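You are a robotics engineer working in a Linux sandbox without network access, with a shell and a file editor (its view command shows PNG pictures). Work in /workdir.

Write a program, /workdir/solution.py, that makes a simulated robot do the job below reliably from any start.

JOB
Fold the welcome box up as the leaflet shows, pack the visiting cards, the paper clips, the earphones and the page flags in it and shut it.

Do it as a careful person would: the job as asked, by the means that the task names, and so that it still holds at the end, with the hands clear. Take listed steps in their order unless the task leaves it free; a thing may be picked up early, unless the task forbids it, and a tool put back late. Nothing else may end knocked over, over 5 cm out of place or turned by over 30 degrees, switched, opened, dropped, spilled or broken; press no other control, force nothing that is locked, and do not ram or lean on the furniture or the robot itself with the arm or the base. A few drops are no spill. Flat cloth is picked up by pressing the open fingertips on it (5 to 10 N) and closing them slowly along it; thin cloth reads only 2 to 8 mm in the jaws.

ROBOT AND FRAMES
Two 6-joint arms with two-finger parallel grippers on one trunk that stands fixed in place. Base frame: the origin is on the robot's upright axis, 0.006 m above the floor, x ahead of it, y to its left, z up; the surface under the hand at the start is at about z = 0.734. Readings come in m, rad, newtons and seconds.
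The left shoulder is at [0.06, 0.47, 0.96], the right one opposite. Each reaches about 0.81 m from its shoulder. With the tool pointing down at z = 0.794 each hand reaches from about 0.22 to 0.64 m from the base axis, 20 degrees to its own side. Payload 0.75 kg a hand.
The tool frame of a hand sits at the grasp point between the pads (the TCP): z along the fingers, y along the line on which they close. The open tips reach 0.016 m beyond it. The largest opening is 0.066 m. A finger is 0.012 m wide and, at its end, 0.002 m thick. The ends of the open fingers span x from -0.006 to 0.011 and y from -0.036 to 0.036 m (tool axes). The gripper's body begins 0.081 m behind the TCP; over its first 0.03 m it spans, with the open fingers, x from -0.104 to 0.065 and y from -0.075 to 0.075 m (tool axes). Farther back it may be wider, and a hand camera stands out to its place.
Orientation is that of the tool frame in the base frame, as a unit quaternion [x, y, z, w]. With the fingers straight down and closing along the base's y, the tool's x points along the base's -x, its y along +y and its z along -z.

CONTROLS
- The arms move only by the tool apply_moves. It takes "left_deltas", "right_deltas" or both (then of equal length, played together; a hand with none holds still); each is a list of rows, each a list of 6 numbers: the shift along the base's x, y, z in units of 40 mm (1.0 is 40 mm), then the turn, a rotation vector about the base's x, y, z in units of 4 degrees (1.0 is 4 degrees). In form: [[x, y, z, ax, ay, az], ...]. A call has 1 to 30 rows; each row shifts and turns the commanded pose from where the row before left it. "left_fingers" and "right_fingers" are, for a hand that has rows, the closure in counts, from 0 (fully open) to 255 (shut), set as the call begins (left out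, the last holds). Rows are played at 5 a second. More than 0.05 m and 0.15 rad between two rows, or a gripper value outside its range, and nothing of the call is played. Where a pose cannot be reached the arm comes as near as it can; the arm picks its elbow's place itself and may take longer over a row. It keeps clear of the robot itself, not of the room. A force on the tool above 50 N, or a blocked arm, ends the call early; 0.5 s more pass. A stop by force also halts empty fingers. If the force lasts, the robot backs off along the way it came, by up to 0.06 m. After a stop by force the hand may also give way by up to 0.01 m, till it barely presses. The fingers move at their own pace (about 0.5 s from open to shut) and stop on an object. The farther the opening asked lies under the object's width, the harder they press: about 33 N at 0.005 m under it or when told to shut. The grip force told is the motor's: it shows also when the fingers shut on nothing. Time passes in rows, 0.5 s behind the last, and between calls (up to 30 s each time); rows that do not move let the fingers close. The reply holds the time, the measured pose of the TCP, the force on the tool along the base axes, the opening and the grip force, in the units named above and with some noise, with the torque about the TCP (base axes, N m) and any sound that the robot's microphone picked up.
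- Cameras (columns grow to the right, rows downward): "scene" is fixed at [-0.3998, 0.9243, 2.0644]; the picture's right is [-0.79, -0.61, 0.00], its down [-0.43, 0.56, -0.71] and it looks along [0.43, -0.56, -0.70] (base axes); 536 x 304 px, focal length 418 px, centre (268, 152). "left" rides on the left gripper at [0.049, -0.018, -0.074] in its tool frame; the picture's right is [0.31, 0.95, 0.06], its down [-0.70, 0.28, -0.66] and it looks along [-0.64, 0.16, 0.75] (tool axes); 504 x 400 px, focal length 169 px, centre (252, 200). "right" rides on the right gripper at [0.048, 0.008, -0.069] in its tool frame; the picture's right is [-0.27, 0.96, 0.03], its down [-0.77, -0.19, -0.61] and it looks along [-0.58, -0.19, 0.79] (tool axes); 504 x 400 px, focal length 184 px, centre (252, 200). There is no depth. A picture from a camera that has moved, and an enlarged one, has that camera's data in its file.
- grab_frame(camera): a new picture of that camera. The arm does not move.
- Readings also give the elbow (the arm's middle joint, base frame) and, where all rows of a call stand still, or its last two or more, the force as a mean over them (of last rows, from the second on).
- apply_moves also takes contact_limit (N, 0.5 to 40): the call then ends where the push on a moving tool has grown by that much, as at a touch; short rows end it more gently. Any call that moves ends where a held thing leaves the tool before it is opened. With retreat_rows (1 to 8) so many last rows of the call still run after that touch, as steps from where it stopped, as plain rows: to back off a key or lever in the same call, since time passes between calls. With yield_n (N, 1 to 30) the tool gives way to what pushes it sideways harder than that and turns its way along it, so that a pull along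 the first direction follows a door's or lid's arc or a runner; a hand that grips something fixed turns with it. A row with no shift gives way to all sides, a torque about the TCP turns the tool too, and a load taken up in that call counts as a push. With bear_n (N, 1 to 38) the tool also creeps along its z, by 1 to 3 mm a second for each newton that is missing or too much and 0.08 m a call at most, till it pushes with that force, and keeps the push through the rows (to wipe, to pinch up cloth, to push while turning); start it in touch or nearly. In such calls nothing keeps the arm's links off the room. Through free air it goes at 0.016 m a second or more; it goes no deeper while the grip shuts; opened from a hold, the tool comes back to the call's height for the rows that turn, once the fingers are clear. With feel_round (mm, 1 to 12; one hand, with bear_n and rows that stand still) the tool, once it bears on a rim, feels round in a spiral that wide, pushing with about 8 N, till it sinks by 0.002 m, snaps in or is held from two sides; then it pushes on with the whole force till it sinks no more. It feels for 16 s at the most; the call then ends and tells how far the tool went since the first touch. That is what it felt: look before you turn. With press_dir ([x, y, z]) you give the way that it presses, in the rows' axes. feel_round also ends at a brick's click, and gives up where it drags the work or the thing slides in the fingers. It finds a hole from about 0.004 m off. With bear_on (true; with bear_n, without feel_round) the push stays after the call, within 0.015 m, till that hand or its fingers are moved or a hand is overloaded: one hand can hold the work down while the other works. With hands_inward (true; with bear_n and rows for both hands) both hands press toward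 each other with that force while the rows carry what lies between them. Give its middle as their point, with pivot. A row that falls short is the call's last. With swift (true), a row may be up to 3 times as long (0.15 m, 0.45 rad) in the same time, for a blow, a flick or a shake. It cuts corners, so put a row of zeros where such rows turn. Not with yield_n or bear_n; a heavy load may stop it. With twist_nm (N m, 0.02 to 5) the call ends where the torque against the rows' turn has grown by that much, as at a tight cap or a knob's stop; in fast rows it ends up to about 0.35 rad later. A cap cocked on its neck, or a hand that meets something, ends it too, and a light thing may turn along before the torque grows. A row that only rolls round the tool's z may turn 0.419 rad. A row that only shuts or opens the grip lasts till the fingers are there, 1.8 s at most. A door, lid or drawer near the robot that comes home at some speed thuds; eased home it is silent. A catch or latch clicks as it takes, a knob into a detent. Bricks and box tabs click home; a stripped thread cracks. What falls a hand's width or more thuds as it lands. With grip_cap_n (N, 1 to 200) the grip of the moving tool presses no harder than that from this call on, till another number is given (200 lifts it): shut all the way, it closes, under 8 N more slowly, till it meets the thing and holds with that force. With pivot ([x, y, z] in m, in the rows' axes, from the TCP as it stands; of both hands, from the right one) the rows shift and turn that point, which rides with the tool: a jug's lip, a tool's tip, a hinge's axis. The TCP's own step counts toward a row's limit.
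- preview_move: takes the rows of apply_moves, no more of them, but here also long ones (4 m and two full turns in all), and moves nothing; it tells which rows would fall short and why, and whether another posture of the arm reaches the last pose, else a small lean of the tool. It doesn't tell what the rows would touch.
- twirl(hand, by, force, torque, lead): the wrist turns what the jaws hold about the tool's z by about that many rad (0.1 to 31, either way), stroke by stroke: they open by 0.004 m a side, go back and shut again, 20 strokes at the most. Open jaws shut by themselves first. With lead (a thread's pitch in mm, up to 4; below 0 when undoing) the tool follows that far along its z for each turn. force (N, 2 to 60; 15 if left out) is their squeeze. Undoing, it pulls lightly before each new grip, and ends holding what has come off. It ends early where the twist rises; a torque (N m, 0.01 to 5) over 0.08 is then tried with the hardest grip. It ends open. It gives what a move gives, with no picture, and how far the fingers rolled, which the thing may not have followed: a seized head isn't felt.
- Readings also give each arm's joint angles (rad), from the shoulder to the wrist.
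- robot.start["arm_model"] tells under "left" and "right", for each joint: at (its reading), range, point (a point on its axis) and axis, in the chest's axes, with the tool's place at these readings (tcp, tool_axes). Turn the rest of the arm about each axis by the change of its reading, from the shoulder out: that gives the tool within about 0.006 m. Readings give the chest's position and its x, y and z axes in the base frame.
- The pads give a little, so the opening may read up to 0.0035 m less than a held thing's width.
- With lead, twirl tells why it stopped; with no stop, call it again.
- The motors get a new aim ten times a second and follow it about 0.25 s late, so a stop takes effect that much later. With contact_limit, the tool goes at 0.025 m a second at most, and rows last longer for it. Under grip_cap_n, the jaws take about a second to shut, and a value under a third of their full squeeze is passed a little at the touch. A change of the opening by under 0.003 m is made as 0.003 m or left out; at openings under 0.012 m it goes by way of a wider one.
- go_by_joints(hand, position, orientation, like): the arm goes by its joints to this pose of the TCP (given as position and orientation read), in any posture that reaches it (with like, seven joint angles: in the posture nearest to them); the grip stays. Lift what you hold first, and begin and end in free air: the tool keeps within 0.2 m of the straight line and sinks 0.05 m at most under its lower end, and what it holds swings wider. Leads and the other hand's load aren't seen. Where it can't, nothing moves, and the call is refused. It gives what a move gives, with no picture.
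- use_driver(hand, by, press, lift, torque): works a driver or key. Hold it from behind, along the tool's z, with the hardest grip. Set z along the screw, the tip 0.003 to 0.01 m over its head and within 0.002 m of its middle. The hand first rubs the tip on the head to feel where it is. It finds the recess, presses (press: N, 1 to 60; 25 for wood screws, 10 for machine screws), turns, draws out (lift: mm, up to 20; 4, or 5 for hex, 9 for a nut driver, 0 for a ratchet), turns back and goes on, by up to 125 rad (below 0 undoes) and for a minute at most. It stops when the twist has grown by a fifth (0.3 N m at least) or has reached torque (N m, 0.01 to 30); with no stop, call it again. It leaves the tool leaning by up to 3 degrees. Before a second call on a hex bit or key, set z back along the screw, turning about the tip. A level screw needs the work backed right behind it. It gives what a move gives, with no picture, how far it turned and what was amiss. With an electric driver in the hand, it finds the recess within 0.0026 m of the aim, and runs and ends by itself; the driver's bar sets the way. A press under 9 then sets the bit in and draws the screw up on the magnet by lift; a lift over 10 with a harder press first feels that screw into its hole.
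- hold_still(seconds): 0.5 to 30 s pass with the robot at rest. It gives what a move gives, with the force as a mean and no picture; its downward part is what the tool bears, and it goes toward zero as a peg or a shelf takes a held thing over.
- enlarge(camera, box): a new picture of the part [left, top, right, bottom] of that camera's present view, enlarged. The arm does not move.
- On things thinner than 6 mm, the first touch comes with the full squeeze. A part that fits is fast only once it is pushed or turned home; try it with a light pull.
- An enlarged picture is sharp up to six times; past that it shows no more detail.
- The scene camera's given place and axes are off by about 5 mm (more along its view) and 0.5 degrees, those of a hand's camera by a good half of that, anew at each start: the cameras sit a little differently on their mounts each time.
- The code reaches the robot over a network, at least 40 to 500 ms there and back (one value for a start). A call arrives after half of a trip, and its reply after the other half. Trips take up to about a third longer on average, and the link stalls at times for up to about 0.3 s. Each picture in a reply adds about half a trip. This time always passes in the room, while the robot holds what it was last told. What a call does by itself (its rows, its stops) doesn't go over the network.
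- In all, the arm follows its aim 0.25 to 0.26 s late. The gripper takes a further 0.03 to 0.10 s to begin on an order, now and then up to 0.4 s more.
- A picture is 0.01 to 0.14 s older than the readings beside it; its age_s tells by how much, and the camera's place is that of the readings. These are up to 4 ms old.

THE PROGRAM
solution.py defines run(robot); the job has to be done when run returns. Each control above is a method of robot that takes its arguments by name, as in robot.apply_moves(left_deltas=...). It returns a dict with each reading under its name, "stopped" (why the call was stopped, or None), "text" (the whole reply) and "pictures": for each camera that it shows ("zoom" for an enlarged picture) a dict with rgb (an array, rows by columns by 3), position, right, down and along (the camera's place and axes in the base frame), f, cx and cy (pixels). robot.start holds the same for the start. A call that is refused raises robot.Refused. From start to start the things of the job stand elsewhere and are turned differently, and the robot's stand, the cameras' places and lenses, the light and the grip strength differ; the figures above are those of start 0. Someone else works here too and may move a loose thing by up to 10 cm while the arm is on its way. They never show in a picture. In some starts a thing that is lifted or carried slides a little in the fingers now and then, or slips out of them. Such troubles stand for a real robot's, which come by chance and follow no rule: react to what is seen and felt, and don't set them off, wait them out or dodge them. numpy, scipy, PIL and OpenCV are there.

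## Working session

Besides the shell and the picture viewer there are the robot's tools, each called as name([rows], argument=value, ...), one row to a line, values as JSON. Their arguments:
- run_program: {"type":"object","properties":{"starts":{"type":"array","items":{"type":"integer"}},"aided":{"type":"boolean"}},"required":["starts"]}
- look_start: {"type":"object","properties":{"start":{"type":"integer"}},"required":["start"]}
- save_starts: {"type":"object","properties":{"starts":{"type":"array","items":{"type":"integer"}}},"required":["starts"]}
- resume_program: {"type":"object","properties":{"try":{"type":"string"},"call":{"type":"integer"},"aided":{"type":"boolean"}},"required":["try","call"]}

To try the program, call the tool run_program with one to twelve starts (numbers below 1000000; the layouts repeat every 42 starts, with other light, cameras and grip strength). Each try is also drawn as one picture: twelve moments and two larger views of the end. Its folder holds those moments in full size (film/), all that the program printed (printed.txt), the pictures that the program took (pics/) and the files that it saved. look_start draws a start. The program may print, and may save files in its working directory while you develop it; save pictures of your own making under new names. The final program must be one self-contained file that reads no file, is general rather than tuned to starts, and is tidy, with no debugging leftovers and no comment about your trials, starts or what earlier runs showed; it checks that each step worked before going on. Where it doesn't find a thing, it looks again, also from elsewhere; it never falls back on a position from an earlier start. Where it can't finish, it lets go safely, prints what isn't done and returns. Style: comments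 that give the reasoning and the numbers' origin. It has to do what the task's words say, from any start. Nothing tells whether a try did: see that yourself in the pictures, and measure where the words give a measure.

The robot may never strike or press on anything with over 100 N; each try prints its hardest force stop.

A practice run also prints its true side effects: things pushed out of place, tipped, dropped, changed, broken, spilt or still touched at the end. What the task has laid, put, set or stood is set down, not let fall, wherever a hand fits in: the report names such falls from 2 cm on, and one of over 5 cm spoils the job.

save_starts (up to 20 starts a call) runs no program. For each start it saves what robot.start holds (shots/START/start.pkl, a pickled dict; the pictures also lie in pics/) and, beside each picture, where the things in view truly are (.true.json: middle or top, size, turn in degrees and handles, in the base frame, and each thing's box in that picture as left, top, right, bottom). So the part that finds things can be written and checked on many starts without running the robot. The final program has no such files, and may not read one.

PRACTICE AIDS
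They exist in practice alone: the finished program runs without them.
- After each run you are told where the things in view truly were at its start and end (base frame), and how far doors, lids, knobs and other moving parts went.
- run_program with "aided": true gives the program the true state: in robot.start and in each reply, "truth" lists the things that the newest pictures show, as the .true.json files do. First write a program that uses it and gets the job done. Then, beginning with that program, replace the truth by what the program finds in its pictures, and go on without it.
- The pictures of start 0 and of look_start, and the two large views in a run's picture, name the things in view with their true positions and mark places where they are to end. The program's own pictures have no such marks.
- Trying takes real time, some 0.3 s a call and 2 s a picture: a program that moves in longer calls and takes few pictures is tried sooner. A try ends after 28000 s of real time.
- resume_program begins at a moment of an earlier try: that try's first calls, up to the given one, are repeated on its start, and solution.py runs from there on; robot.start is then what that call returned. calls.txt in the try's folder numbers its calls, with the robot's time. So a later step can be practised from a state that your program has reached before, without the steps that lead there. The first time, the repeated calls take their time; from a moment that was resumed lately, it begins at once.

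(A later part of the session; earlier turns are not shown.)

```bash
cd /workdir && wc -l src/*.py dev/*.py
```

```text
   389 src/a_motion.py
   303 src/b_vision.py
   110 src/c_eyes.py
   590 src/d_fold.py
   212 src/e_pack.py
     4 src/f_main.py
    60 dev/calfit.py
    39 dev/calmodel.py
    11 dev/calq.py
    26 dev/col.py
    15 dev/dry.py
     2 dev/e1.py
    14 dev/e2.py
    20 dev/e_cal.py
    20 dev/e_fr.py
    12 dev/e_shut.py
    33 dev/env.py
    23 dev/fr.py
    12 dev/geom.py
   159 dev/harness.py
    18 dev/lay.py
    87 dev/lib0.py
   182 dev/lib1.py
    68 dev/steps.py
    18 dev/stiff.py
    10 dev/t1.py
    13 dev/t2.py
    10 dev/t3.py
    17 dev/t4.py
     8 dev/t5.py
     9 dev/t6.py
    11 dev/t7.py
    14 dev/util.py
  2519 total
```

```bash
cd /workdir && cat src/a_motion.py
```

```text
from collections import defaultdict, namedtuple
from itertools import product

import cv2
import numpy as np
from scipy import ndimage, optimize
from scipy.spatial.transform import Rotation

# ======================================================================== geometry
# Lengths are in mm, angles in degrees and forces in N; only joint angles are in rad.

EX, EY, EZ = np.eye(3)
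ZERO = np.zeros(3)
norm = np.linalg.norm


class Trouble(Exception):
    """A step has not worked."""


def until(done, attempts, trouble):
    """Yields the attempts one by one for as long as done() is false."""
    for attempt in attempts:
        if done():
            return
        yield attempt
    if not done():
        raise Trouble(trouble)


def unit(vector):
    return np.asarray(vector, float) / norm(vector)


def sin(degrees):
    return np.sin(np.radians(degrees))


def cos(degrees):
    return np.cos(np.radians(degrees))


def spin(vector):
    """The matrix of a rotation vector (rad)."""
    return cv2.Rodrigues(np.asarray(vector, float))[0]


def spin_of(matrix):
    return Rotation.from_matrix(matrix).as_rotvec()


def turn(axis, degrees):
    return spin(unit(axis) * np.radians(degrees))


def tool(heading, lean_x=0.0, lean_y=0.0):
    """Tool axes: fingers down, tool x toward `heading`, then the hand leaned toward +y and +x."""
    return turn(EY, lean_x) @ turn(EX, -lean_y) @ turn(EZ, heading) @ np.diag([1.0, -1.0, -1.0])


def camera_pose(picture):
    axes = np.transpose([picture[name] for name in ('right', 'down', 'along')])
    return 1000 * np.array(picture['position']), spin(spin_of(axes))


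class Frame:
    """A level frame. With `hand` = -1 it is a mirror image, so one set of moves serves both ways round."""

    def __init__(self, origin=ZERO, yaw=0.0, hand=1):
        self.origin, self.yaw, self.hand = np.array(origin, float), yaw, hand
        self.mirror = np.diag([1.0, hand, 1.0])
        self.axes = turn(EZ, yaw) @ self.mirror

    def to_base(self, points):
        return self.origin + np.asarray(points, float) @ self.axes.T

    def from_base(self, points):
        return (points - self.origin) @ self.axes

    def tool_to_base(self, axes):
        return self.axes @ axes @ self.mirror

    def moved(self, x, y, yaw=0.0):
        return Frame(self.to_base([x, y, 0.0]), self.yaw + self.hand * yaw, self.hand)


# ======================================================================== the arms

# Link lengths and joint ranges as in robot.start["arm_model"]; the two arms are mirror images.
SHOULDER = np.array([60.0, -470.0, 960.0])
UPPER_ARM, FOREARM, HAND = np.array([60.0, 0.0, 300.0]), 300.0, 199.7
# Each joint acts as a spring (N m / rad) with dry friction. SAG is how far the arm's weight pulls a
# joint from its command (rad / N m), FRICTION how far the command must lead before the joint moves
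# (rad, plus a part that grows with the load). All are the slopes of reading against command.
STIFFNESS = np.array([80.0, 265.0, 227.0, 78.0, 37.0, 10.4])
SAG = np.array([0.0, 2.25, 2.7, 24.0, 10.0, 0.0]) / 1000
FRICTION = np.array([5.2, 3.0, 4.0, 2.1, 1.8, 4.9]) / 1000
LOAD_FRICTION = np.array([0.0, 1.2, 1.2, 0.0, 0.0, 0.0]) / 1000
WIDE = 66.0                   # the largest opening
TIPS = (2.0, 0.0, 16.0)       # the middle between the fingertips, in tool axes


class Posture:
    """Forward kinematics of one arm (side +1 is the left), with the torques of its own weight."""

    def __init__(self, side, q):
        waist = spin(EZ * q[0])
        upper = waist @ spin(EY * q[1])
        fore = upper @ spin(EY * (q[2] - np.pi / 2))
        rolled = fore @ spin(EX * q[3])
        bent = rolled @ spin(EY * q[4])
        elbow = SHOULDER + upper @ UPPER_ARM
        wrist = elbow + FOREARM * fore[:, 0]
        tcp = wrist + HAND * bent[:, 0]
        mirror = np.diag([1.0, -side, 1.0])
        self.tcp = mirror @ tcp
        self.axes = mirror @ bent @ spin(EX * q[5]) @ spin(EY * np.pi / 2) @ mirror
        self.joint_axes = -side * np.array([EZ, waist[:, 1], waist[:, 1], fore[:, 0], rolled[:, 1], bent[:, 0]]) @ mirror
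        self.joint_points = np.array([SHOULDER, SHOULDER, elbow, wrist, wrist, wrist]) @ mirror
        # Upper arm, forearm and hand as point masses (kg); each loads the joints before it.
        masses = (((SHOULDER + elbow) / 2, 0.8, 2), (elbow + 0.45 * (wrist - elbow), 1.1, 3), (wrist + 0.42 * (tcp - wrist), 0.8, 6))
        self.weight = sum(-9.81 * kg * self.levers(mirror @ at)[:, 2] * (np.arange(6) < joints) for at, kg, joints in masses)

    def levers(self, point):
        """How `point` moves for a turn of each joint (m / rad), and so each joint's torque per N there."""
        return np.cross(self.joint_axes, point - self.joint_points) / 1000


def joint_angles(side, tcp, axes):
    """Inverse kinematics with the elbow up and the wrist bent down; None if out of reach."""
    mirror = np.diag([1.0, -side, 1.0])
    axes = mirror @ axes @ mirror
    wrist = mirror @ tcp - HAND * axes[:, 2] - SHOULDER
    a, b, d = norm(UPPER_ARM), FOREARM, norm(wrist)
    if not abs(a - b) < d < a + b:
        return None
    waist, rise = np.arctan2(wrist[1], wrist[0]), np.arcsin(wrist[2] / d)
    shoulder = np.arctan2(UPPER_ARM[2], UPPER_ARM[0]) - rise - np.arccos((a * a + d * d - b * b) / (2 * a * d))
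    slope = rise - np.arccos((b * b + d * d - a * a) / (2 * b * d))
    m = (spin(EZ * waist) @ spin(-EY * slope)).T @ axes @ spin(-EY * np.pi / 2)
    return np.array([waist, shoulder, np.pi / 2 - slope - shoulder,
                     np.arctan2(m[1, 0], -m[2, 0]), np.arccos(min(m[0, 0], 1.0)), np.arctan2(m[0, 1], m[0, 2])])


def strain(side, tcp, axes):
    """How awkward a pose is: 0 if easy; from 1 on, the elbow or the wrist is nearly straight or a joint at its end."""
    q = joint_angles(side, tcp, axes)
    if q is None:
        return 99.0
    excess = np.array([(1.0 - q[2]) / 0.5, (0.7 - q[4]) / 0.4, (abs(q[3]) - 2.0) / 0.9, (abs(q[5]) - 2.5) / 0.4]).clip(0)
    return (excess ** 2 + excess ** 6).sum() / 2


# A place on a path, in the box's frame: the tool point `tip` is to be at `point` and to press with `force`.
Aim = namedtuple('Aim', 'point axes tip force', defaults=(TIPS, ZERO))


class Arm:
    """One arm: where it truly is, and which commands take it to an aim with a given force.

    The joints are too soft to be told a pose and believed. Every command is therefore the wanted
    joint angles plus the stretch that weight, friction and the wanted force will take from them.
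    """

    def __init__(self, rig, name, side):
        self.rig, self.name, self.side = rig, name, side
        # Errors of the readings, found by calibrate(): joint zeros (rad), the joints' unread give
        # under load (rad / N m), the shoulder's place (mm), and the camera's seat (mm, rad).
        self.zero, self.give, self.shift, self.seat = np.zeros(6), np.zeros(6), np.zeros(3), np.zeros(6)
        self.read(rig.robot.start)
        (tcp, axes), camera = self.reading, camera_pose(rig.robot.start['pictures'][name])
        self.mount = (camera[0] - tcp) @ axes, axes.T @ camera[1]
        self.sent = self.resting_command()[0], tool(180)     # it starts with a command to point straight down
        self.tip, self.way = np.array(TIPS), np.zeros(6)
        self.aim_here()

    def read(self, reply):
        self.reading = 1000 * np.array(reply[self.name + '_position']), Rotation.from_quat(reply[self.name + '_orientation']).as_matrix()
        self.opening = 1000 * reply[self.name + '_opening']
        # The pose is read more finely than the joints, so the joints are taken from it where they agree.
        coarse, fine = np.delete(reply[self.name + '_joint angles'], 2), joint_angles(self.side, *self.reading)
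        self.q = fine if fine is not None and abs(fine - coarse).max() < 0.1 else coarse

    def true_pose(self, q=None):
        q = self.q if q is None else q
        posture = Posture(self.side, q + self.zero + self.give * Posture(self.side, q).weight)
        return posture.tcp + self.shift, posture.axes

    def resting_command(self):
        """The command under which the arm stays where it is, as at the start and after a stop."""
        posture = Posture(self.side, self.q - SAG * Posture(self.side, self.q).weight)
        return posture.tcp, posture.axes

    def aim_here(self):
        (self.tcp, self.axes), self.force, self.q_aim = self.true_pose(), ZERO, self.q

    def where(self):
        """The true place, in the box's frame, of the tool point that was last aimed with."""
        tcp, axes = self.true_pose()
        return self.rig.frame.from_base(tcp + axes @ self.tip)

    def lag(self):
        return self.aim().point - self.where()

    def aim(self):
        frame = self.rig.frame
        return Aim(frame.from_base(self.tcp + self.axes @ self.tip), frame.axes.T @ self.axes @ frame.mirror,
                   frame.mirror @ self.tip, self.force @ frame.axes)

    def command(self, way=1.0):
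        """The pose to send so that the arm comes to its aim; `way` scales the lead against friction."""
        posture = Posture(self.side, self.q_aim)
        friction = (FRICTION + LOAD_FRICTION * abs(posture.weight)) * self.way * way
        push = posture.levers(posture.tcp + posture.axes @ self.tip) @ self.force / STIFFNESS
        stretched = Posture(self.side, self.q_aim - SAG * posture.weight + friction + push)
        return stretched.tcp, stretched.axes

    def follow(self, aims, step=30.0, opening=None, **options):
        self.rig.follow({self: aims}, step, {} if opening is None else {self: opening}, **options)

    def leg(self, aim, step, frame):
        """The straight way to an aim: how many rows it needs, and a function that aims at a part of it."""
        self.tip = frame.mirror @ aim.tip
        point, axes, force = self.tcp + self.axes @ self.tip, self.axes, self.force
        shift, change = frame.to_base(aim.point) - point, frame.axes @ aim.force - force
        swing = spin_of(frame.tool_to_base(aim.axes) @ axes.T)
        # 0.1 rad and 3 N a row leave room under the robot's limits for the added stretch.
        rows = int(np.ceil(max(norm(shift) / step, norm(swing) / 0.1, norm(change) / 3.0, 1)))
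        return rows, lambda part: self.set_aim(point + part * shift, spin(part * swing) @ axes, force + part * change)

    def set_aim(self, point, axes, force):
        tcp = point - axes @ self.tip
        q = joint_angles(self.side, tcp - self.shift, axes)
        if q is None:
            raise Trouble('the %s arm cannot reach that far' % self.name)
        q = q - self.zero - self.give * Posture(self.side, q).weight
        # The lead against friction changes sides once a joint has gone back by an encoder step (1.5 mrad).
        self.way = np.clip(self.way + (q - self.q_aim) / 0.0008, -1, 1)
        self.tcp, self.axes, self.force, self.q_aim = tcp, axes, force, q

    def go(self, axes, *points, tip=TIPS, force=ZERO, **options):
        self.follow([Aim(point, axes, tip, force) for point in points], **options)

    def swing(self, axes, point, tip=TIPS, frame=None, opening=None):
        """Goes through free air with all joints turning evenly, so that the wrist turns the way that it can."""
        frame = frame or self.rig.frame
        axes, tip = frame.tool_to_base(axes), frame.mirror @ tip
        goal = joint_angles(self.side, frame.to_base(point) - axes @ tip, axes)
        if goal is None:
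            raise Trouble('the %s arm cannot reach that far' % self.name)
        postures = [Posture(self.side, q) for q in np.linspace(joint_angles(self.side, self.tcp, self.axes), goal, 5)[[1, 2, 3, 4, 4, 4]]]
        self.follow([Aim(posture.tcp + posture.axes @ tip, posture.axes, tip) for posture in postures], 45, opening, frame=Frame())

    def nudge(self, *shifts, force=None, **options):
        """Goes through shifts that count from the present aim."""
        aim = self.aim()
        force = aim.force if force is None else force
        self.follow([aim._replace(point=aim.point + shift, force=force) for shift in shifts], **options)

    def settle(self, within=2.0):
        """In free air: shakes the friction out of the joints and trims away the error that is left.

        The robot's own commanded pose cannot be read, and it creeps by a mm or so in every long move.
        """
        for _ in range(4):
            self.way = np.where(self.way < 0, -1.0, 1.0)
            self.rig.play({self: [self.command(way) for way in (-0.9, -0.9, 1.0, 1.0)]})
            wanted = Posture(self.side, self.q_aim)
            miss, twist = self.reading[0] - wanted.tcp, spin_of(self.reading[1] @ wanted.axes.T)
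            # About 1 mm of a miss is the grain of encoders and motors, so small misses are trimmed by half only.
            gain = 0.5 if norm(miss) < 4 else 0.9
            self.sent = self.sent[0] + gain * miss, spin(0.5 * twist) @ self.sent[1]
            if norm(miss) < within:
                break

    def touch(self, direction=-EZ, reach=8.0):
        """From about 6 mm before a surface, goes on until the tip stays behind its aim; tells whether it did."""
        direction = unit(direction)
        self.nudge(9 * direction, step=2.0)
        for _ in range(int(reach / 2)):
            if self.lag() @ direction > 2.0:
                return True
            self.nudge(2 * direction, step=1.0)
        return False

    def press(self, force):
        """Presses with this force from where the tip is. No joint moves, so friction opposes the change of force."""
        point, change = self.rig.frame.to_base(self.where()), self.rig.frame.axes @ force - self.force
        self.set_aim(point, self.axes, self.force)
        self.way = np.clip(Posture(self.side, self.q).levers(point) @ change / (STIFFNESS * FRICTION), -1, 1)
        self.nudge(ZERO, force=np.array(force, float))

    def give_way(self, directions, limit=12.0):
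        """Lets the aim follow the tip along these directions, so that the force there is the one asked."""
        free, gone = np.array([unit(d) for d in directions]), ZERO
        for _ in range(7):
            lag = -free.T @ free @ self.lag()
            gone = gone + lag
            if norm(lag) < 0.7 or norm(gone) > limit:
                break
            self.nudge(lag)
        return norm(gone) <= limit

    def insist(self, directions, most, within=1.5):
        """Raises the force along these directions, to `most` at most, until the tip is at its aim."""
        free = np.array([unit(d) for d in directions])
        for _ in range(6):
            aim = self.aim()
            miss = free @ self.lag()
            if norm(miss) < within:
                return True
            levers = Posture(self.side, self.q_aim).levers(self.tcp + self.axes @ self.tip) @ self.rig.frame.axes
            more = free @ np.linalg.inv(levers.T @ (levers / STIFFNESS[:, None])) @ free.T @ miss / 1000
            # Less than 1 N more is lost in friction; more than 3 N at once may overshoot.
            old = free @ aim.force
            new = old + more * np.clip(norm(more), 1.0, 3.0) / norm(more)
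            if norm(new) > most:
                if norm(old) > most - 0.1:
                    break
                new *= most / norm(new)
            self.nudge(ZERO, force=aim.force + free.T @ (new - old))
        return False


class Rig:
    """The robot: both arms, the frame that they work in, and the arm that holds the box down."""

    def __init__(self, robot):
        self.robot, self.frame, self.holder, self.sounds = robot, Frame(), None, []
        self.arms = Arm(self, 'left', 1), Arm(self, 'right', -1)

    def take(self, reply):
        for arm in self.arms:
            arm.read(reply)
        for line in reply['text'].splitlines():
            if line.startswith('heard:'):
                self.sounds += line[6:].replace(',', ' ').split()

    def wait(self, seconds):
        self.take(self.robot.hold_still(seconds=seconds))

    def follow(self, paths, step=30.0, openings=None, frame=None, **options):
        """Takes some arms through equally many aims each, together, `step` mm a row at most."""
        rows = {arm: [] for arm in [*paths, self.holder] if arm}
        for aims in zip(*paths.values()):
            legs = [arm.leg(aim, step, frame or self.frame) for arm, aim in zip(paths, aims)]
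            count = max(length for length, _ in legs)
            for part in np.arange(1, count + 1) / count:
                for _, aim_at in legs:
                    aim_at(part)
                if self.holder and self.holder not in paths:
                    # The holding arm is as soft as the pushing one: it has to push back, or the box wanders.
                    self.holder.force = np.append(-0.8 * next(iter(paths)).force[:2], self.holder.force[2])
                for arm in rows:
                    rows[arm].append(arm.command())
        self.play(rows, openings, **options)

    def play(self, rows, openings=None, **options):
        """Sends a list of commanded poses for each of some arms, 30 rows a call."""
        fingers = {arm.name + '_fingers': int(round(255 * (1 - np.clip(width / WIDE, 0, 1)))) for arm, width in (openings or {}).items()}
        poses, restarts = list(zip(*rows.values())), 0
        while poses:
            steps, reached = [], []
            while len(reached) < len(poses) and len(steps) < 30:
                goal = poses[len(reached)]
                moves = [(tcp - arm.sent[0], spin_of(axes @ arm.sent[1].T)) for arm, (tcp, axes) in zip(rows, goal)]
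                # A row may be 50 mm and 0.15 rad long; a longer way is gone in parts.
                parts = np.ceil(max(max(norm(shift) / 48, norm(swing) / 0.145, 1) for shift, swing in moves))
                steps.append([np.append(shift / 40, np.degrees(swing) / 4) / parts for shift, swing in moves])
                for arm, (shift, swing) in zip(rows, moves):
                    arm.sent = arm.sent[0] + shift / parts, spin(swing / parts) @ arm.sent[1]
                if parts == 1:
                    reached.append(len(steps))
            deltas = {arm.name + '_deltas': [step[i].tolist() for step in steps] for i, arm in enumerate(rows)}
            reply = self.robot.apply_moves(**deltas, **fingers, **options)
            self.take(reply)
            done, stop = len(reached), reply['stopped']
            if stop:
                for arm in rows:
                    arm.sent = arm.resting_command()
                restarts += 1
                if 'left the tool' not in stop or restarts > 4:
                    for arm in rows:
                        arm.aim_here()
                    raise Trouble(stop)
                # Card that springs from between the fingers also counts as a lost load: just go on.
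                row = int(stop.split('row ')[1].split()[0])
                done = sum(end < row for end in reached)
            poses = poses[done:]
```

```bash
cd /workdir && sed -n 1,330p src/d_fold.py
```

```text
# ======================================================================== folding

# A panel as the hand meets it: a point under its hinge, the way from there to its free edge, and how far that is.
Leaf = namedtuple('Leaf', 'name hinge out length')
SIDE_WALLS = [('side', side) for side in (-1, 1)]
FRONT_WALLS = ['front wall', 'wall top', 'inner wall']
BACK_WALL = Leaf('back wall', 81.5 * EY, EY, 49.1)
LID_HINGE = np.array([0.0, 81.5, 50.6])       # with the back wall upright
WALL_GRIP = np.array([0.0, -78.0, 15.0])      # the fingertips when they hold the finished front wall
ROLL_X = 38.0       # the inner wall is rolled off-centre, which leaves room for the other hand on its top
LID_WORK_Y = -105.0     # with the tray slid this far, the back hand reaches behind the lid and the front hand onto it
FLAP_HAND, FLAP_TIP = tool(270, 0, -45), (-4, 0, 16)      # the front hand at the flap, and its foremost corner


def low_corner(axes, across=0.0):
    """The corner of a fingertip (12 mm wide) that is nearest the table."""
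    return TIPS[0] + (6.0 if axes[2, 0] < 0 else -6.0), across, TIPS[2]


def outer_tip(axes, leaf):
    """The low corner of the open finger that is farther from the hinge."""
    return low_corner(axes, WIDE / 2 * np.sign(axes[:, 1] @ leaf.out))


def sweep(arm, leaf, axes, tip, stations, step=5.0):
    """Takes the tip round a hinge; a station is (angle, radius, force toward the hinge, force onward)."""
    aims = []
    for angle, radius, inward, onward in stations:
        spoke, ahead = cos(angle) * leaf.out + sin(angle) * EZ, cos(angle) * EZ - sin(angle) * leaf.out
        aims.append(Aim(leaf.hinge + radius * spoke, axes, tip, onward * ahead - inward * spoke))
    arm.follow(aims, step)
    return ahead


def bearing(angle):
    """The direction that lies this far from upright toward the box's front."""
    return np.array([0.0, -sin(angle), cos(angle)])


class Job:
    """The steps of the job. Each goes by the angles that were last seen, so it can be begun again."""

    def __init__(self, rig):
        self.rig, self.eyes = rig, Eyes(rig)
        self.angles, self.packer = self.eyes.angles, Packer(rig, self.eyes)
        self.back = self.front = self.home = None

    # ---------------------------------------------------------------- what the steps share

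    def end(self, arm):
        return 1 if arm is self.back else -1

    def inspect(self, arm, *creases, y=120):
        """Looks down on the box with a free hand: it creeps under every push, and its creases spring back.

        A list among the creases names two in a row, which are measured together.
        """
        chains = [names if isinstance(names, list) else [names] for names in creases]
        for higher in (0, 30, 60):
            views = []
            for x in (-45, 30):
                arm.swing(tool(180, 0, (14 + higher / 6) * self.end(arm)), (x, (y + higher) * self.end(arm), 170 + higher), opening=WIDE)
                views.append(self.eyes.view(arm))
            seen = self.eyes.track(views, sum(chains, []))
            for names in chains:
                self.eyes.measure(views, names)
            if seen:
                return views
        raise Trouble('the box is not to be seen')

    def hold(self, arm, y, lean, opening=WIDE, flipped=False):
        """Holds the card down at (0, y), with the hand leaning toward its own side, out of the other's way.

        With a friction of 0.6 at both table and fingers, 24 N stand the other hand's hardest push.
        """
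        if self.rig.holder:
            self.let_go(self.rig.holder, 0 if self.rig.holder is arm else 100)
        axes = tool(90 * self.end(arm) * (-1 if flipped else 1), 0, lean * self.end(arm))
        arm.swing(axes, (0, y, 100), low_corner(axes), opening=opening)
        arm.nudge(-91 * EZ)
        arm.settle()
        if not arm.touch():
            raise Trouble('there is no card under the holding hand')
        arm.press(-24 * EZ)
        self.rig.holder = arm

    def let_go(self, arm, away=100):
        self.rig.holder = None
        arm.nudge(ZERO, 90 * EZ, 110 * EZ + away * self.end(arm) * EY, force=ZERO)

    def pry(self, arm, leaf, axes, least=9, push=15, lift=4, y=120):
        """Bends a flat panel up by `least` degrees or more, so that a fingertip fits under its edge.

        No tip slides under 3 mm card. But a pad pressed on the card's edge takes it along by friction,
        and a crease bent by 40 degrees keeps about 12.
        """
        tip = outer_tip(axes, leaf)
        # The tip has to land close by: it sticks on the table, and over a long slide it jumps the edge.
        attempts = (3.0, 0), (4.5, 2), (2.0, 4), (3.0, 7), (6.0, 4), (3.0, 7)
        for gap, harder in until(lambda: self.angles[leaf.name] >= least, attempts, 'a panel would not come off the table'):
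            spot, inward = leaf.hinge + (leaf.length + gap) * leaf.out, push + harder
            arm.swing(axes, spot + 80 * EZ, tip, opening=WIDE)
            arm.nudge(-74 * EZ)
            arm.settle()
            # The blank may overhang the table, and then there is nothing to rest the tip on.
            rest = -4 * EZ if arm.touch(reach=4) else ZERO
            arm.go(axes, spot + max(arm.where()[2], -1.5) * EZ, tip=tip, force=rest)
            arm.nudge(-2 * leaf.out, force=rest - 7 * leaf.out)
            arm.give_way([leaf.out])
            if (spot - arm.where()) @ leaf.out < gap + 8:
                arm.nudge(ZERO, force=rest / 2 - inward * leaf.out)
                arm.give_way([leaf.out])
                felt = leaf._replace(hinge=arm.where() - leaf.length * leaf.out)
                # A crease resists most at about 20 degrees and then gives, so the push eases off from there.
                sweep(arm, felt, axes, tip, [(10, leaf.length, inward, lift), (28, leaf.length, inward, lift + 1),
                                             (40, leaf.length, 0.8 * inward, lift), (40, leaf.length, 0.8 * inward, lift),
                                             (35, leaf.length + 8, 0, 0)], 4)
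            else:
                arm.go(axes, spot + 8 * leaf.out + 5 * EZ, tip=tip)
            arm.nudge(70 * EZ)
            self.angles[leaf.name] = 20
            self.inspect(arm, leaf.name, y=y)

    def fold(self, arm, leaf, axes, over, y=120):
        """Folds a pried panel to `over` degrees and holds it there; the crease keeps 0.7 of what exceeds 22."""
        tip, edge, radius = outer_tip(axes, leaf), leaf.length, leaf.length - 10
        arm.swing(axes, leaf.hinge + (edge + 5) * leaf.out + 80 * EZ, tip, opening=WIDE)
        arm.nudge(-76 * EZ)
        arm.settle(1.2)
        # Only a low edge has to be wedged up with a push.
        wedge = np.interp(self.angles[leaf.name], (15, 30), (1, 0))
        sweep(arm, leaf, axes, tip, [(4, edge - 5, 3 * wedge, 0), (15, edge - 5, 5 * wedge, 3), (30, edge - 7, 4 * wedge, 4), (45, radius, 1, 4)], 4)
        ahead = sweep(arm, leaf, axes, tip, [(angle, radius, 0, 3) for angle in [*np.arange(60, over - 5, 15), over]])
        arm.insist([ahead], 6, within=3)
        self.rig.wait(15)       # the crease goes on setting for about that long
        sweep(arm, leaf, axes, tip, [(over - 20, radius + 4, 0, 0), (min(over - 20, 110), edge, 0, 0), (80, edge + 8, 0, 0)], 10)
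        arm.go(axes, leaf.hinge + 15 * leaf.out + 90 * EZ, tip=tip)
        self.angles[leaf.name] = 0.7 * (over - 18)
        self.inspect(arm, leaf.name, y=y)

    # ---------------------------------------------------------------- making ready

    def look(self):
        self.eyes.find_blank()
        self.eyes.calibrate()
        frame = self.rig.frame
        self.back, self.front = self.rig.arms[::frame.hand]
        self.home = Frame([WORK_X, 0, frame.origin[2]], 0, frame.hand)

    def make_room(self):
        """Clears the parts of the table that the blank passes over on its way to the work place."""
        swept = [np.float32([frame.to_base(panel.outline)[:, :2] for frame in (self.rig.frame, self.home)]) for panel in BLANK.values()]
        self.packer.clear([cv2.convexHull(corners.reshape(-1, 2)) for corners in swept])

    def drag(self):
        """Slides the flat blank to the work place, with the corners of the fingertips in its two slots.

        Pressing on the card is not enough: it may cling to the table more than to the fingers.
        """
        rig, arm, slots = self.rig, self.front, np.array([0.0, -75.3, 1.0])

        def there():
            return norm(rig.frame.origin - self.home.origin) < 8 and abs(rig.frame.yaw) < 2.5

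        for _ in until(there, range(6), 'the blank could not be slid to the work place'):
            start = rig.frame
            shift, yaw = start.from_base(self.home.origin), -start.yaw * start.hand
            way = [start.moved(*part * shift[:2], part * yaw) for part in np.linspace(0, 1, 5)]
            axes = min((tool(heading, 0, lean) for heading in (90, 270) for lean in (-35, -45, 25)), key=lambda axes: max(
                strain(arm.side, frame.to_base(slots - 16 * axes[:, 2]), frame.tool_to_base(axes)) for frame in way))
            arm.swing(axes, slots + 60 * EZ, low_corner(axes), opening=WIDE)
            arm.nudge(-53 * EZ)
            arm.settle(1.2)
            arm.touch()
            arm.press(-6 * EZ)
            arm.nudge(*[ZERO] * 6, opening=0, grip_cap_n=14)
            if arm.opening > 54:        # the card between the slots is 59 mm wide
                held = arm.where()
                arm.follow([Aim(frame.to_base(held + 5 * EZ), frame.tool_to_base(axes), low_corner(axes)) for frame in way], 5, frame=Frame())
                rig.frame = self.home
                arm.nudge(-4 * EZ)
            arm.nudge(ZERO, ZERO, ZERO, ZERO, 20 * EZ, 60 * EZ, force=ZERO, opening=WIDE, grip_cap_n=200)
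            self.inspect(arm, y=60)

    # ---------------------------------------------------------------- leaflet 2 and 3: sides and ears

    def fold_sides(self):
        arm = self.back
        grips = [(Leaf(('side', side), np.array([86.5 * side, 55, 0]), side * EX, 49.3), tool(90, 10 * side, 23 + 13 * side)) for side in (-1, 1)]
        for least in until(lambda: min(self.angles[name] for name in SIDE_WALLS) > 64, (9, 14, 18), 'a side would not stay up'):
            if min(self.angles[name] for name in SIDE_WALLS) < least:
                # Prying pushes hard: unless it is held on the line of the push, the blank turns away.
                self.hold(self.front, 30, 45)
                self.inspect(arm, y=180)
                for leaf, axes in grips:
                    self.pry(arm, leaf, axes, least, y=180)
            self.hold(self.front, -52, 45)
            self.inspect(arm)
            for leaf, axes in grips:
                if self.angles[leaf.name] < 74:
                    self.fold(arm, leaf, axes, 132)       # at 135 the ears meet the flat walls

    def fold_ear(self, arm, side, over):
        """Turns an ear in round its upright crease.

        Pushed at its top, the ear would lean the side wall in and jam on the table. So the flat inner face of
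        one finger starts it low down, and the hand then turns so that the finger's edge takes it on.
        """
        end = self.end(arm)

        def axes(angle):
            return tool(end * (90 + side * np.clip(15 + angle / 2, 0, 45)), 10 * side * np.clip(1.5 - angle / 90, 0, 1),
                        end * (28 if side > 0 else 8 + angle / 10))

        def station(angle, radius, height, across=15):
            return Aim((side * (90 - radius * sin(angle)), end * (78 + radius * cos(angle)), height), axes(angle), (3, across * side * end, 16))

        tip = 3, WIDE / 2 * side * end, 16
        arm.swing(axes(-30), (126 * side, 122 * end, 90), tip, opening=WIDE)
        arm.go(axes(-30), (124 * side, 122 * end, 35), (116 * side, 122 * end, 14), tip=tip)
        arm.settle()
        arm.follow([station(-5, 44, 13, WIDE / 2)], 8)
        arm.follow([station(angle, 44 + angle / 22, 13 + angle / 12) for angle in [*range(20, over, 14), over]], 8, opening=30)
        self.rig.wait(12)
        arm.follow([station(over - 30, 48, 28), station(75, 46, 35), station(70, 44, 90)], 15)

    def fold_ears(self):
        for arm, kind, holding in ((self.back, 'back ear', (self.front, -52, 45)), (self.front, 'front ear', (self.back, 30, 38, 0))):
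            for side in (-1, 1):
                for over in until(lambda: self.angles[kind, side] > 60, (125, 130, 130), 'an ear would not stay in'):
                    if self.rig.holder is not holding[0]:
                        self.hold(*holding)
                        self.inspect(arm)
                    self.fold_ear(arm, side, over)
                    self.angles[kind, side] = 82
                    self.inspect(arm, ('side', side), (kind, side))

    # ---------------------------------------------------------------- leaflet 4 and 5: the double front wall

    def pin_ears(self):
        """Lays one finger on each back ear; drawn together, the ears hold both sides upright and the box down."""
        arm, axes, flank = self.back, tool(90, 0, 58), (22.4, 0, -29)
        arm.swing(axes, (0, 84, 110), flank, opening=WIDE)
        arm.nudge(-44 * EZ)
        arm.settle()
        arm.go(axes, (0, 84, 48), tip=flank, force=(0, -2, -8), step=3)
        arm.give_way([EZ])
        self.rig.holder = arm

    def raise_front_wall(self):
        arm, axes = self.front, tool(180, 0, -30)
        arm.swing(axes, (ROLL_X, -205, 50), opening=0)
        arm.go(axes, (ROLL_X, -195, 3))
        arm.settle(1.5)
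        sweep(arm, Leaf('front wall', np.array([ROLL_X, -81.6, 0.0]), -EY, 102.7), axes, TIPS,
              [(2, 98, 2, 0), (15, 97, 3, 2), (30, 94, 2, 2), (45, 90, 1, 2)] + [(angle, 90, 0, 2) for angle in (60, 75, 85)])

    def roll_inner_wall(self):
        """One finger holds the front wall up from outside while the other turns the inner wall over the ears."""
        arm, wall, pin = self.front, 86, self.back.aim()
        for opening in (60, 54, 48, 42, 38):
            self.back.go(pin.axes, (0, 70 + opening / 5, self.back.where()[2] - 2), tip=pin.tip, force=(0, -2, -15), step=3, opening=opening)
        ridge = np.array([ROLL_X, -81.6, CARD / 2]) + 49.3 * bearing(90 - wall)
        # The bends of the two top creases, the hand's lean, and the outer finger's distance from the upright wall.
        # That finger comes down well outside, because the wall may still lean out by 35 degrees.
        for top, inner, lean, gap in ((20, 5, 48, 30), (35, 10, 46, 17), (55, 15, 38, 2.5), (75, 15, 26, 2.5),
                                      (90, 20, 20, 2.5), (92, 38, 14, 2.5), (92, 53, 8, 2.5), (92, 64, 5, 2.5)):
            ahead = bearing(-wall - top - inner)
            point = ridge + 6.5 * bearing(90 - wall - top) + 36 * bearing(90 - wall - top - inner) - 2 * ahead
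            opening = (point[1] - ridge[1] + gap) / cos(lean)
            arm.go(tool(180, 0, -lean), point, tip=(3, opening / 2, 16), force=3 * ahead * [1, ahead[1] > 0, 1], step=4, opening=opening)
            if not arm.insist([EY, EZ], 12, within=3) and norm(arm.lag()) > 16:
                raise Trouble('the inner wall has jammed')

    def pinch_walls(self):
        arm = self.front

        def tilt(angle, y, **options):
            arm.go(tool(180, 0, -angle), *[(ROLL_X, y, np.clip(arm.where()[2], 5, 12))] * 5, force=-3 * EZ, **options)

        for _ in range(6):
            for down in range(10, 28, 3):
                arm.go(tool(180, 0, -4), (ROLL_X, -73, np.clip(arm.where()[2] - 2, 8, 22)), force=-down * EZ, step=3, opening=23)
                if arm.where()[2] < 10:
                    break
            tilt(-3, -74)
            tilt(-3, -76, opening=0)
            for angle in (2, 6, 9, 2):
                tilt(angle, -78)
                if 6 < arm.opening < 9.5:
                    arm.go(tool(180), arm.where(), force=-8 * EZ)
                    self.rig.frame = self.rig.frame.moved(0, arm.where()[1] + 78.4)
                    return
        raise Trouble('the tabs did not get over their slots')

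    def press_tabs(self):
        arm, axes = self.back, tool(90, -10, 44)
        self.let_go(arm, 0)
        arm.go(axes, (-64, 0, 100), (-64, -76, 85), (-64, -76, 59), tip=low_corner(axes), opening=0)
        arm.settle(1.2)
        arm.touch()
        for newtons in (15, 19, 23):
            arm.press(-newtons * EZ)
            self.front.nudge(*[ZERO] * 5, force=ZERO, opening=13)
            if self.rig.sounds.count('click') >= 2:
                break
            self.front.nudge(*[ZERO] * 5, opening=0)
        arm.press(-20 * EZ)
        self.rig.wait(8)
        self.let_go(arm, 150)
        self.release_wall()

    def build_front_wall(self):
        flat = self.angles['front wall'] < 25
        if flat:
            if self.rig.holder is not self.back:
                self.hold(self.back, 30, 38, 0)
            self.pry(self.front, Leaf('wall top', -112 * EY, -EY, 72.3), tool(180, 0, -12), push=10, lift=2)
            self.let_go(self.back, 40)
            self.inspect(self.front)
        self.front.swing(tool(180, 0, -48), (ROLL_X, -185, 85))
        self.pin_ears()
        if flat:
            self.raise_front_wall()
        else:
            self.front.go(tool(180, 0, -48), (ROLL_X, -165, 52), (ROLL_X, -98, 52), step=6)
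        self.angles.update(dict.fromkeys(FRONT_WALLS, 45))       # as they would rest if let go
        self.rig.sounds.clear()
```

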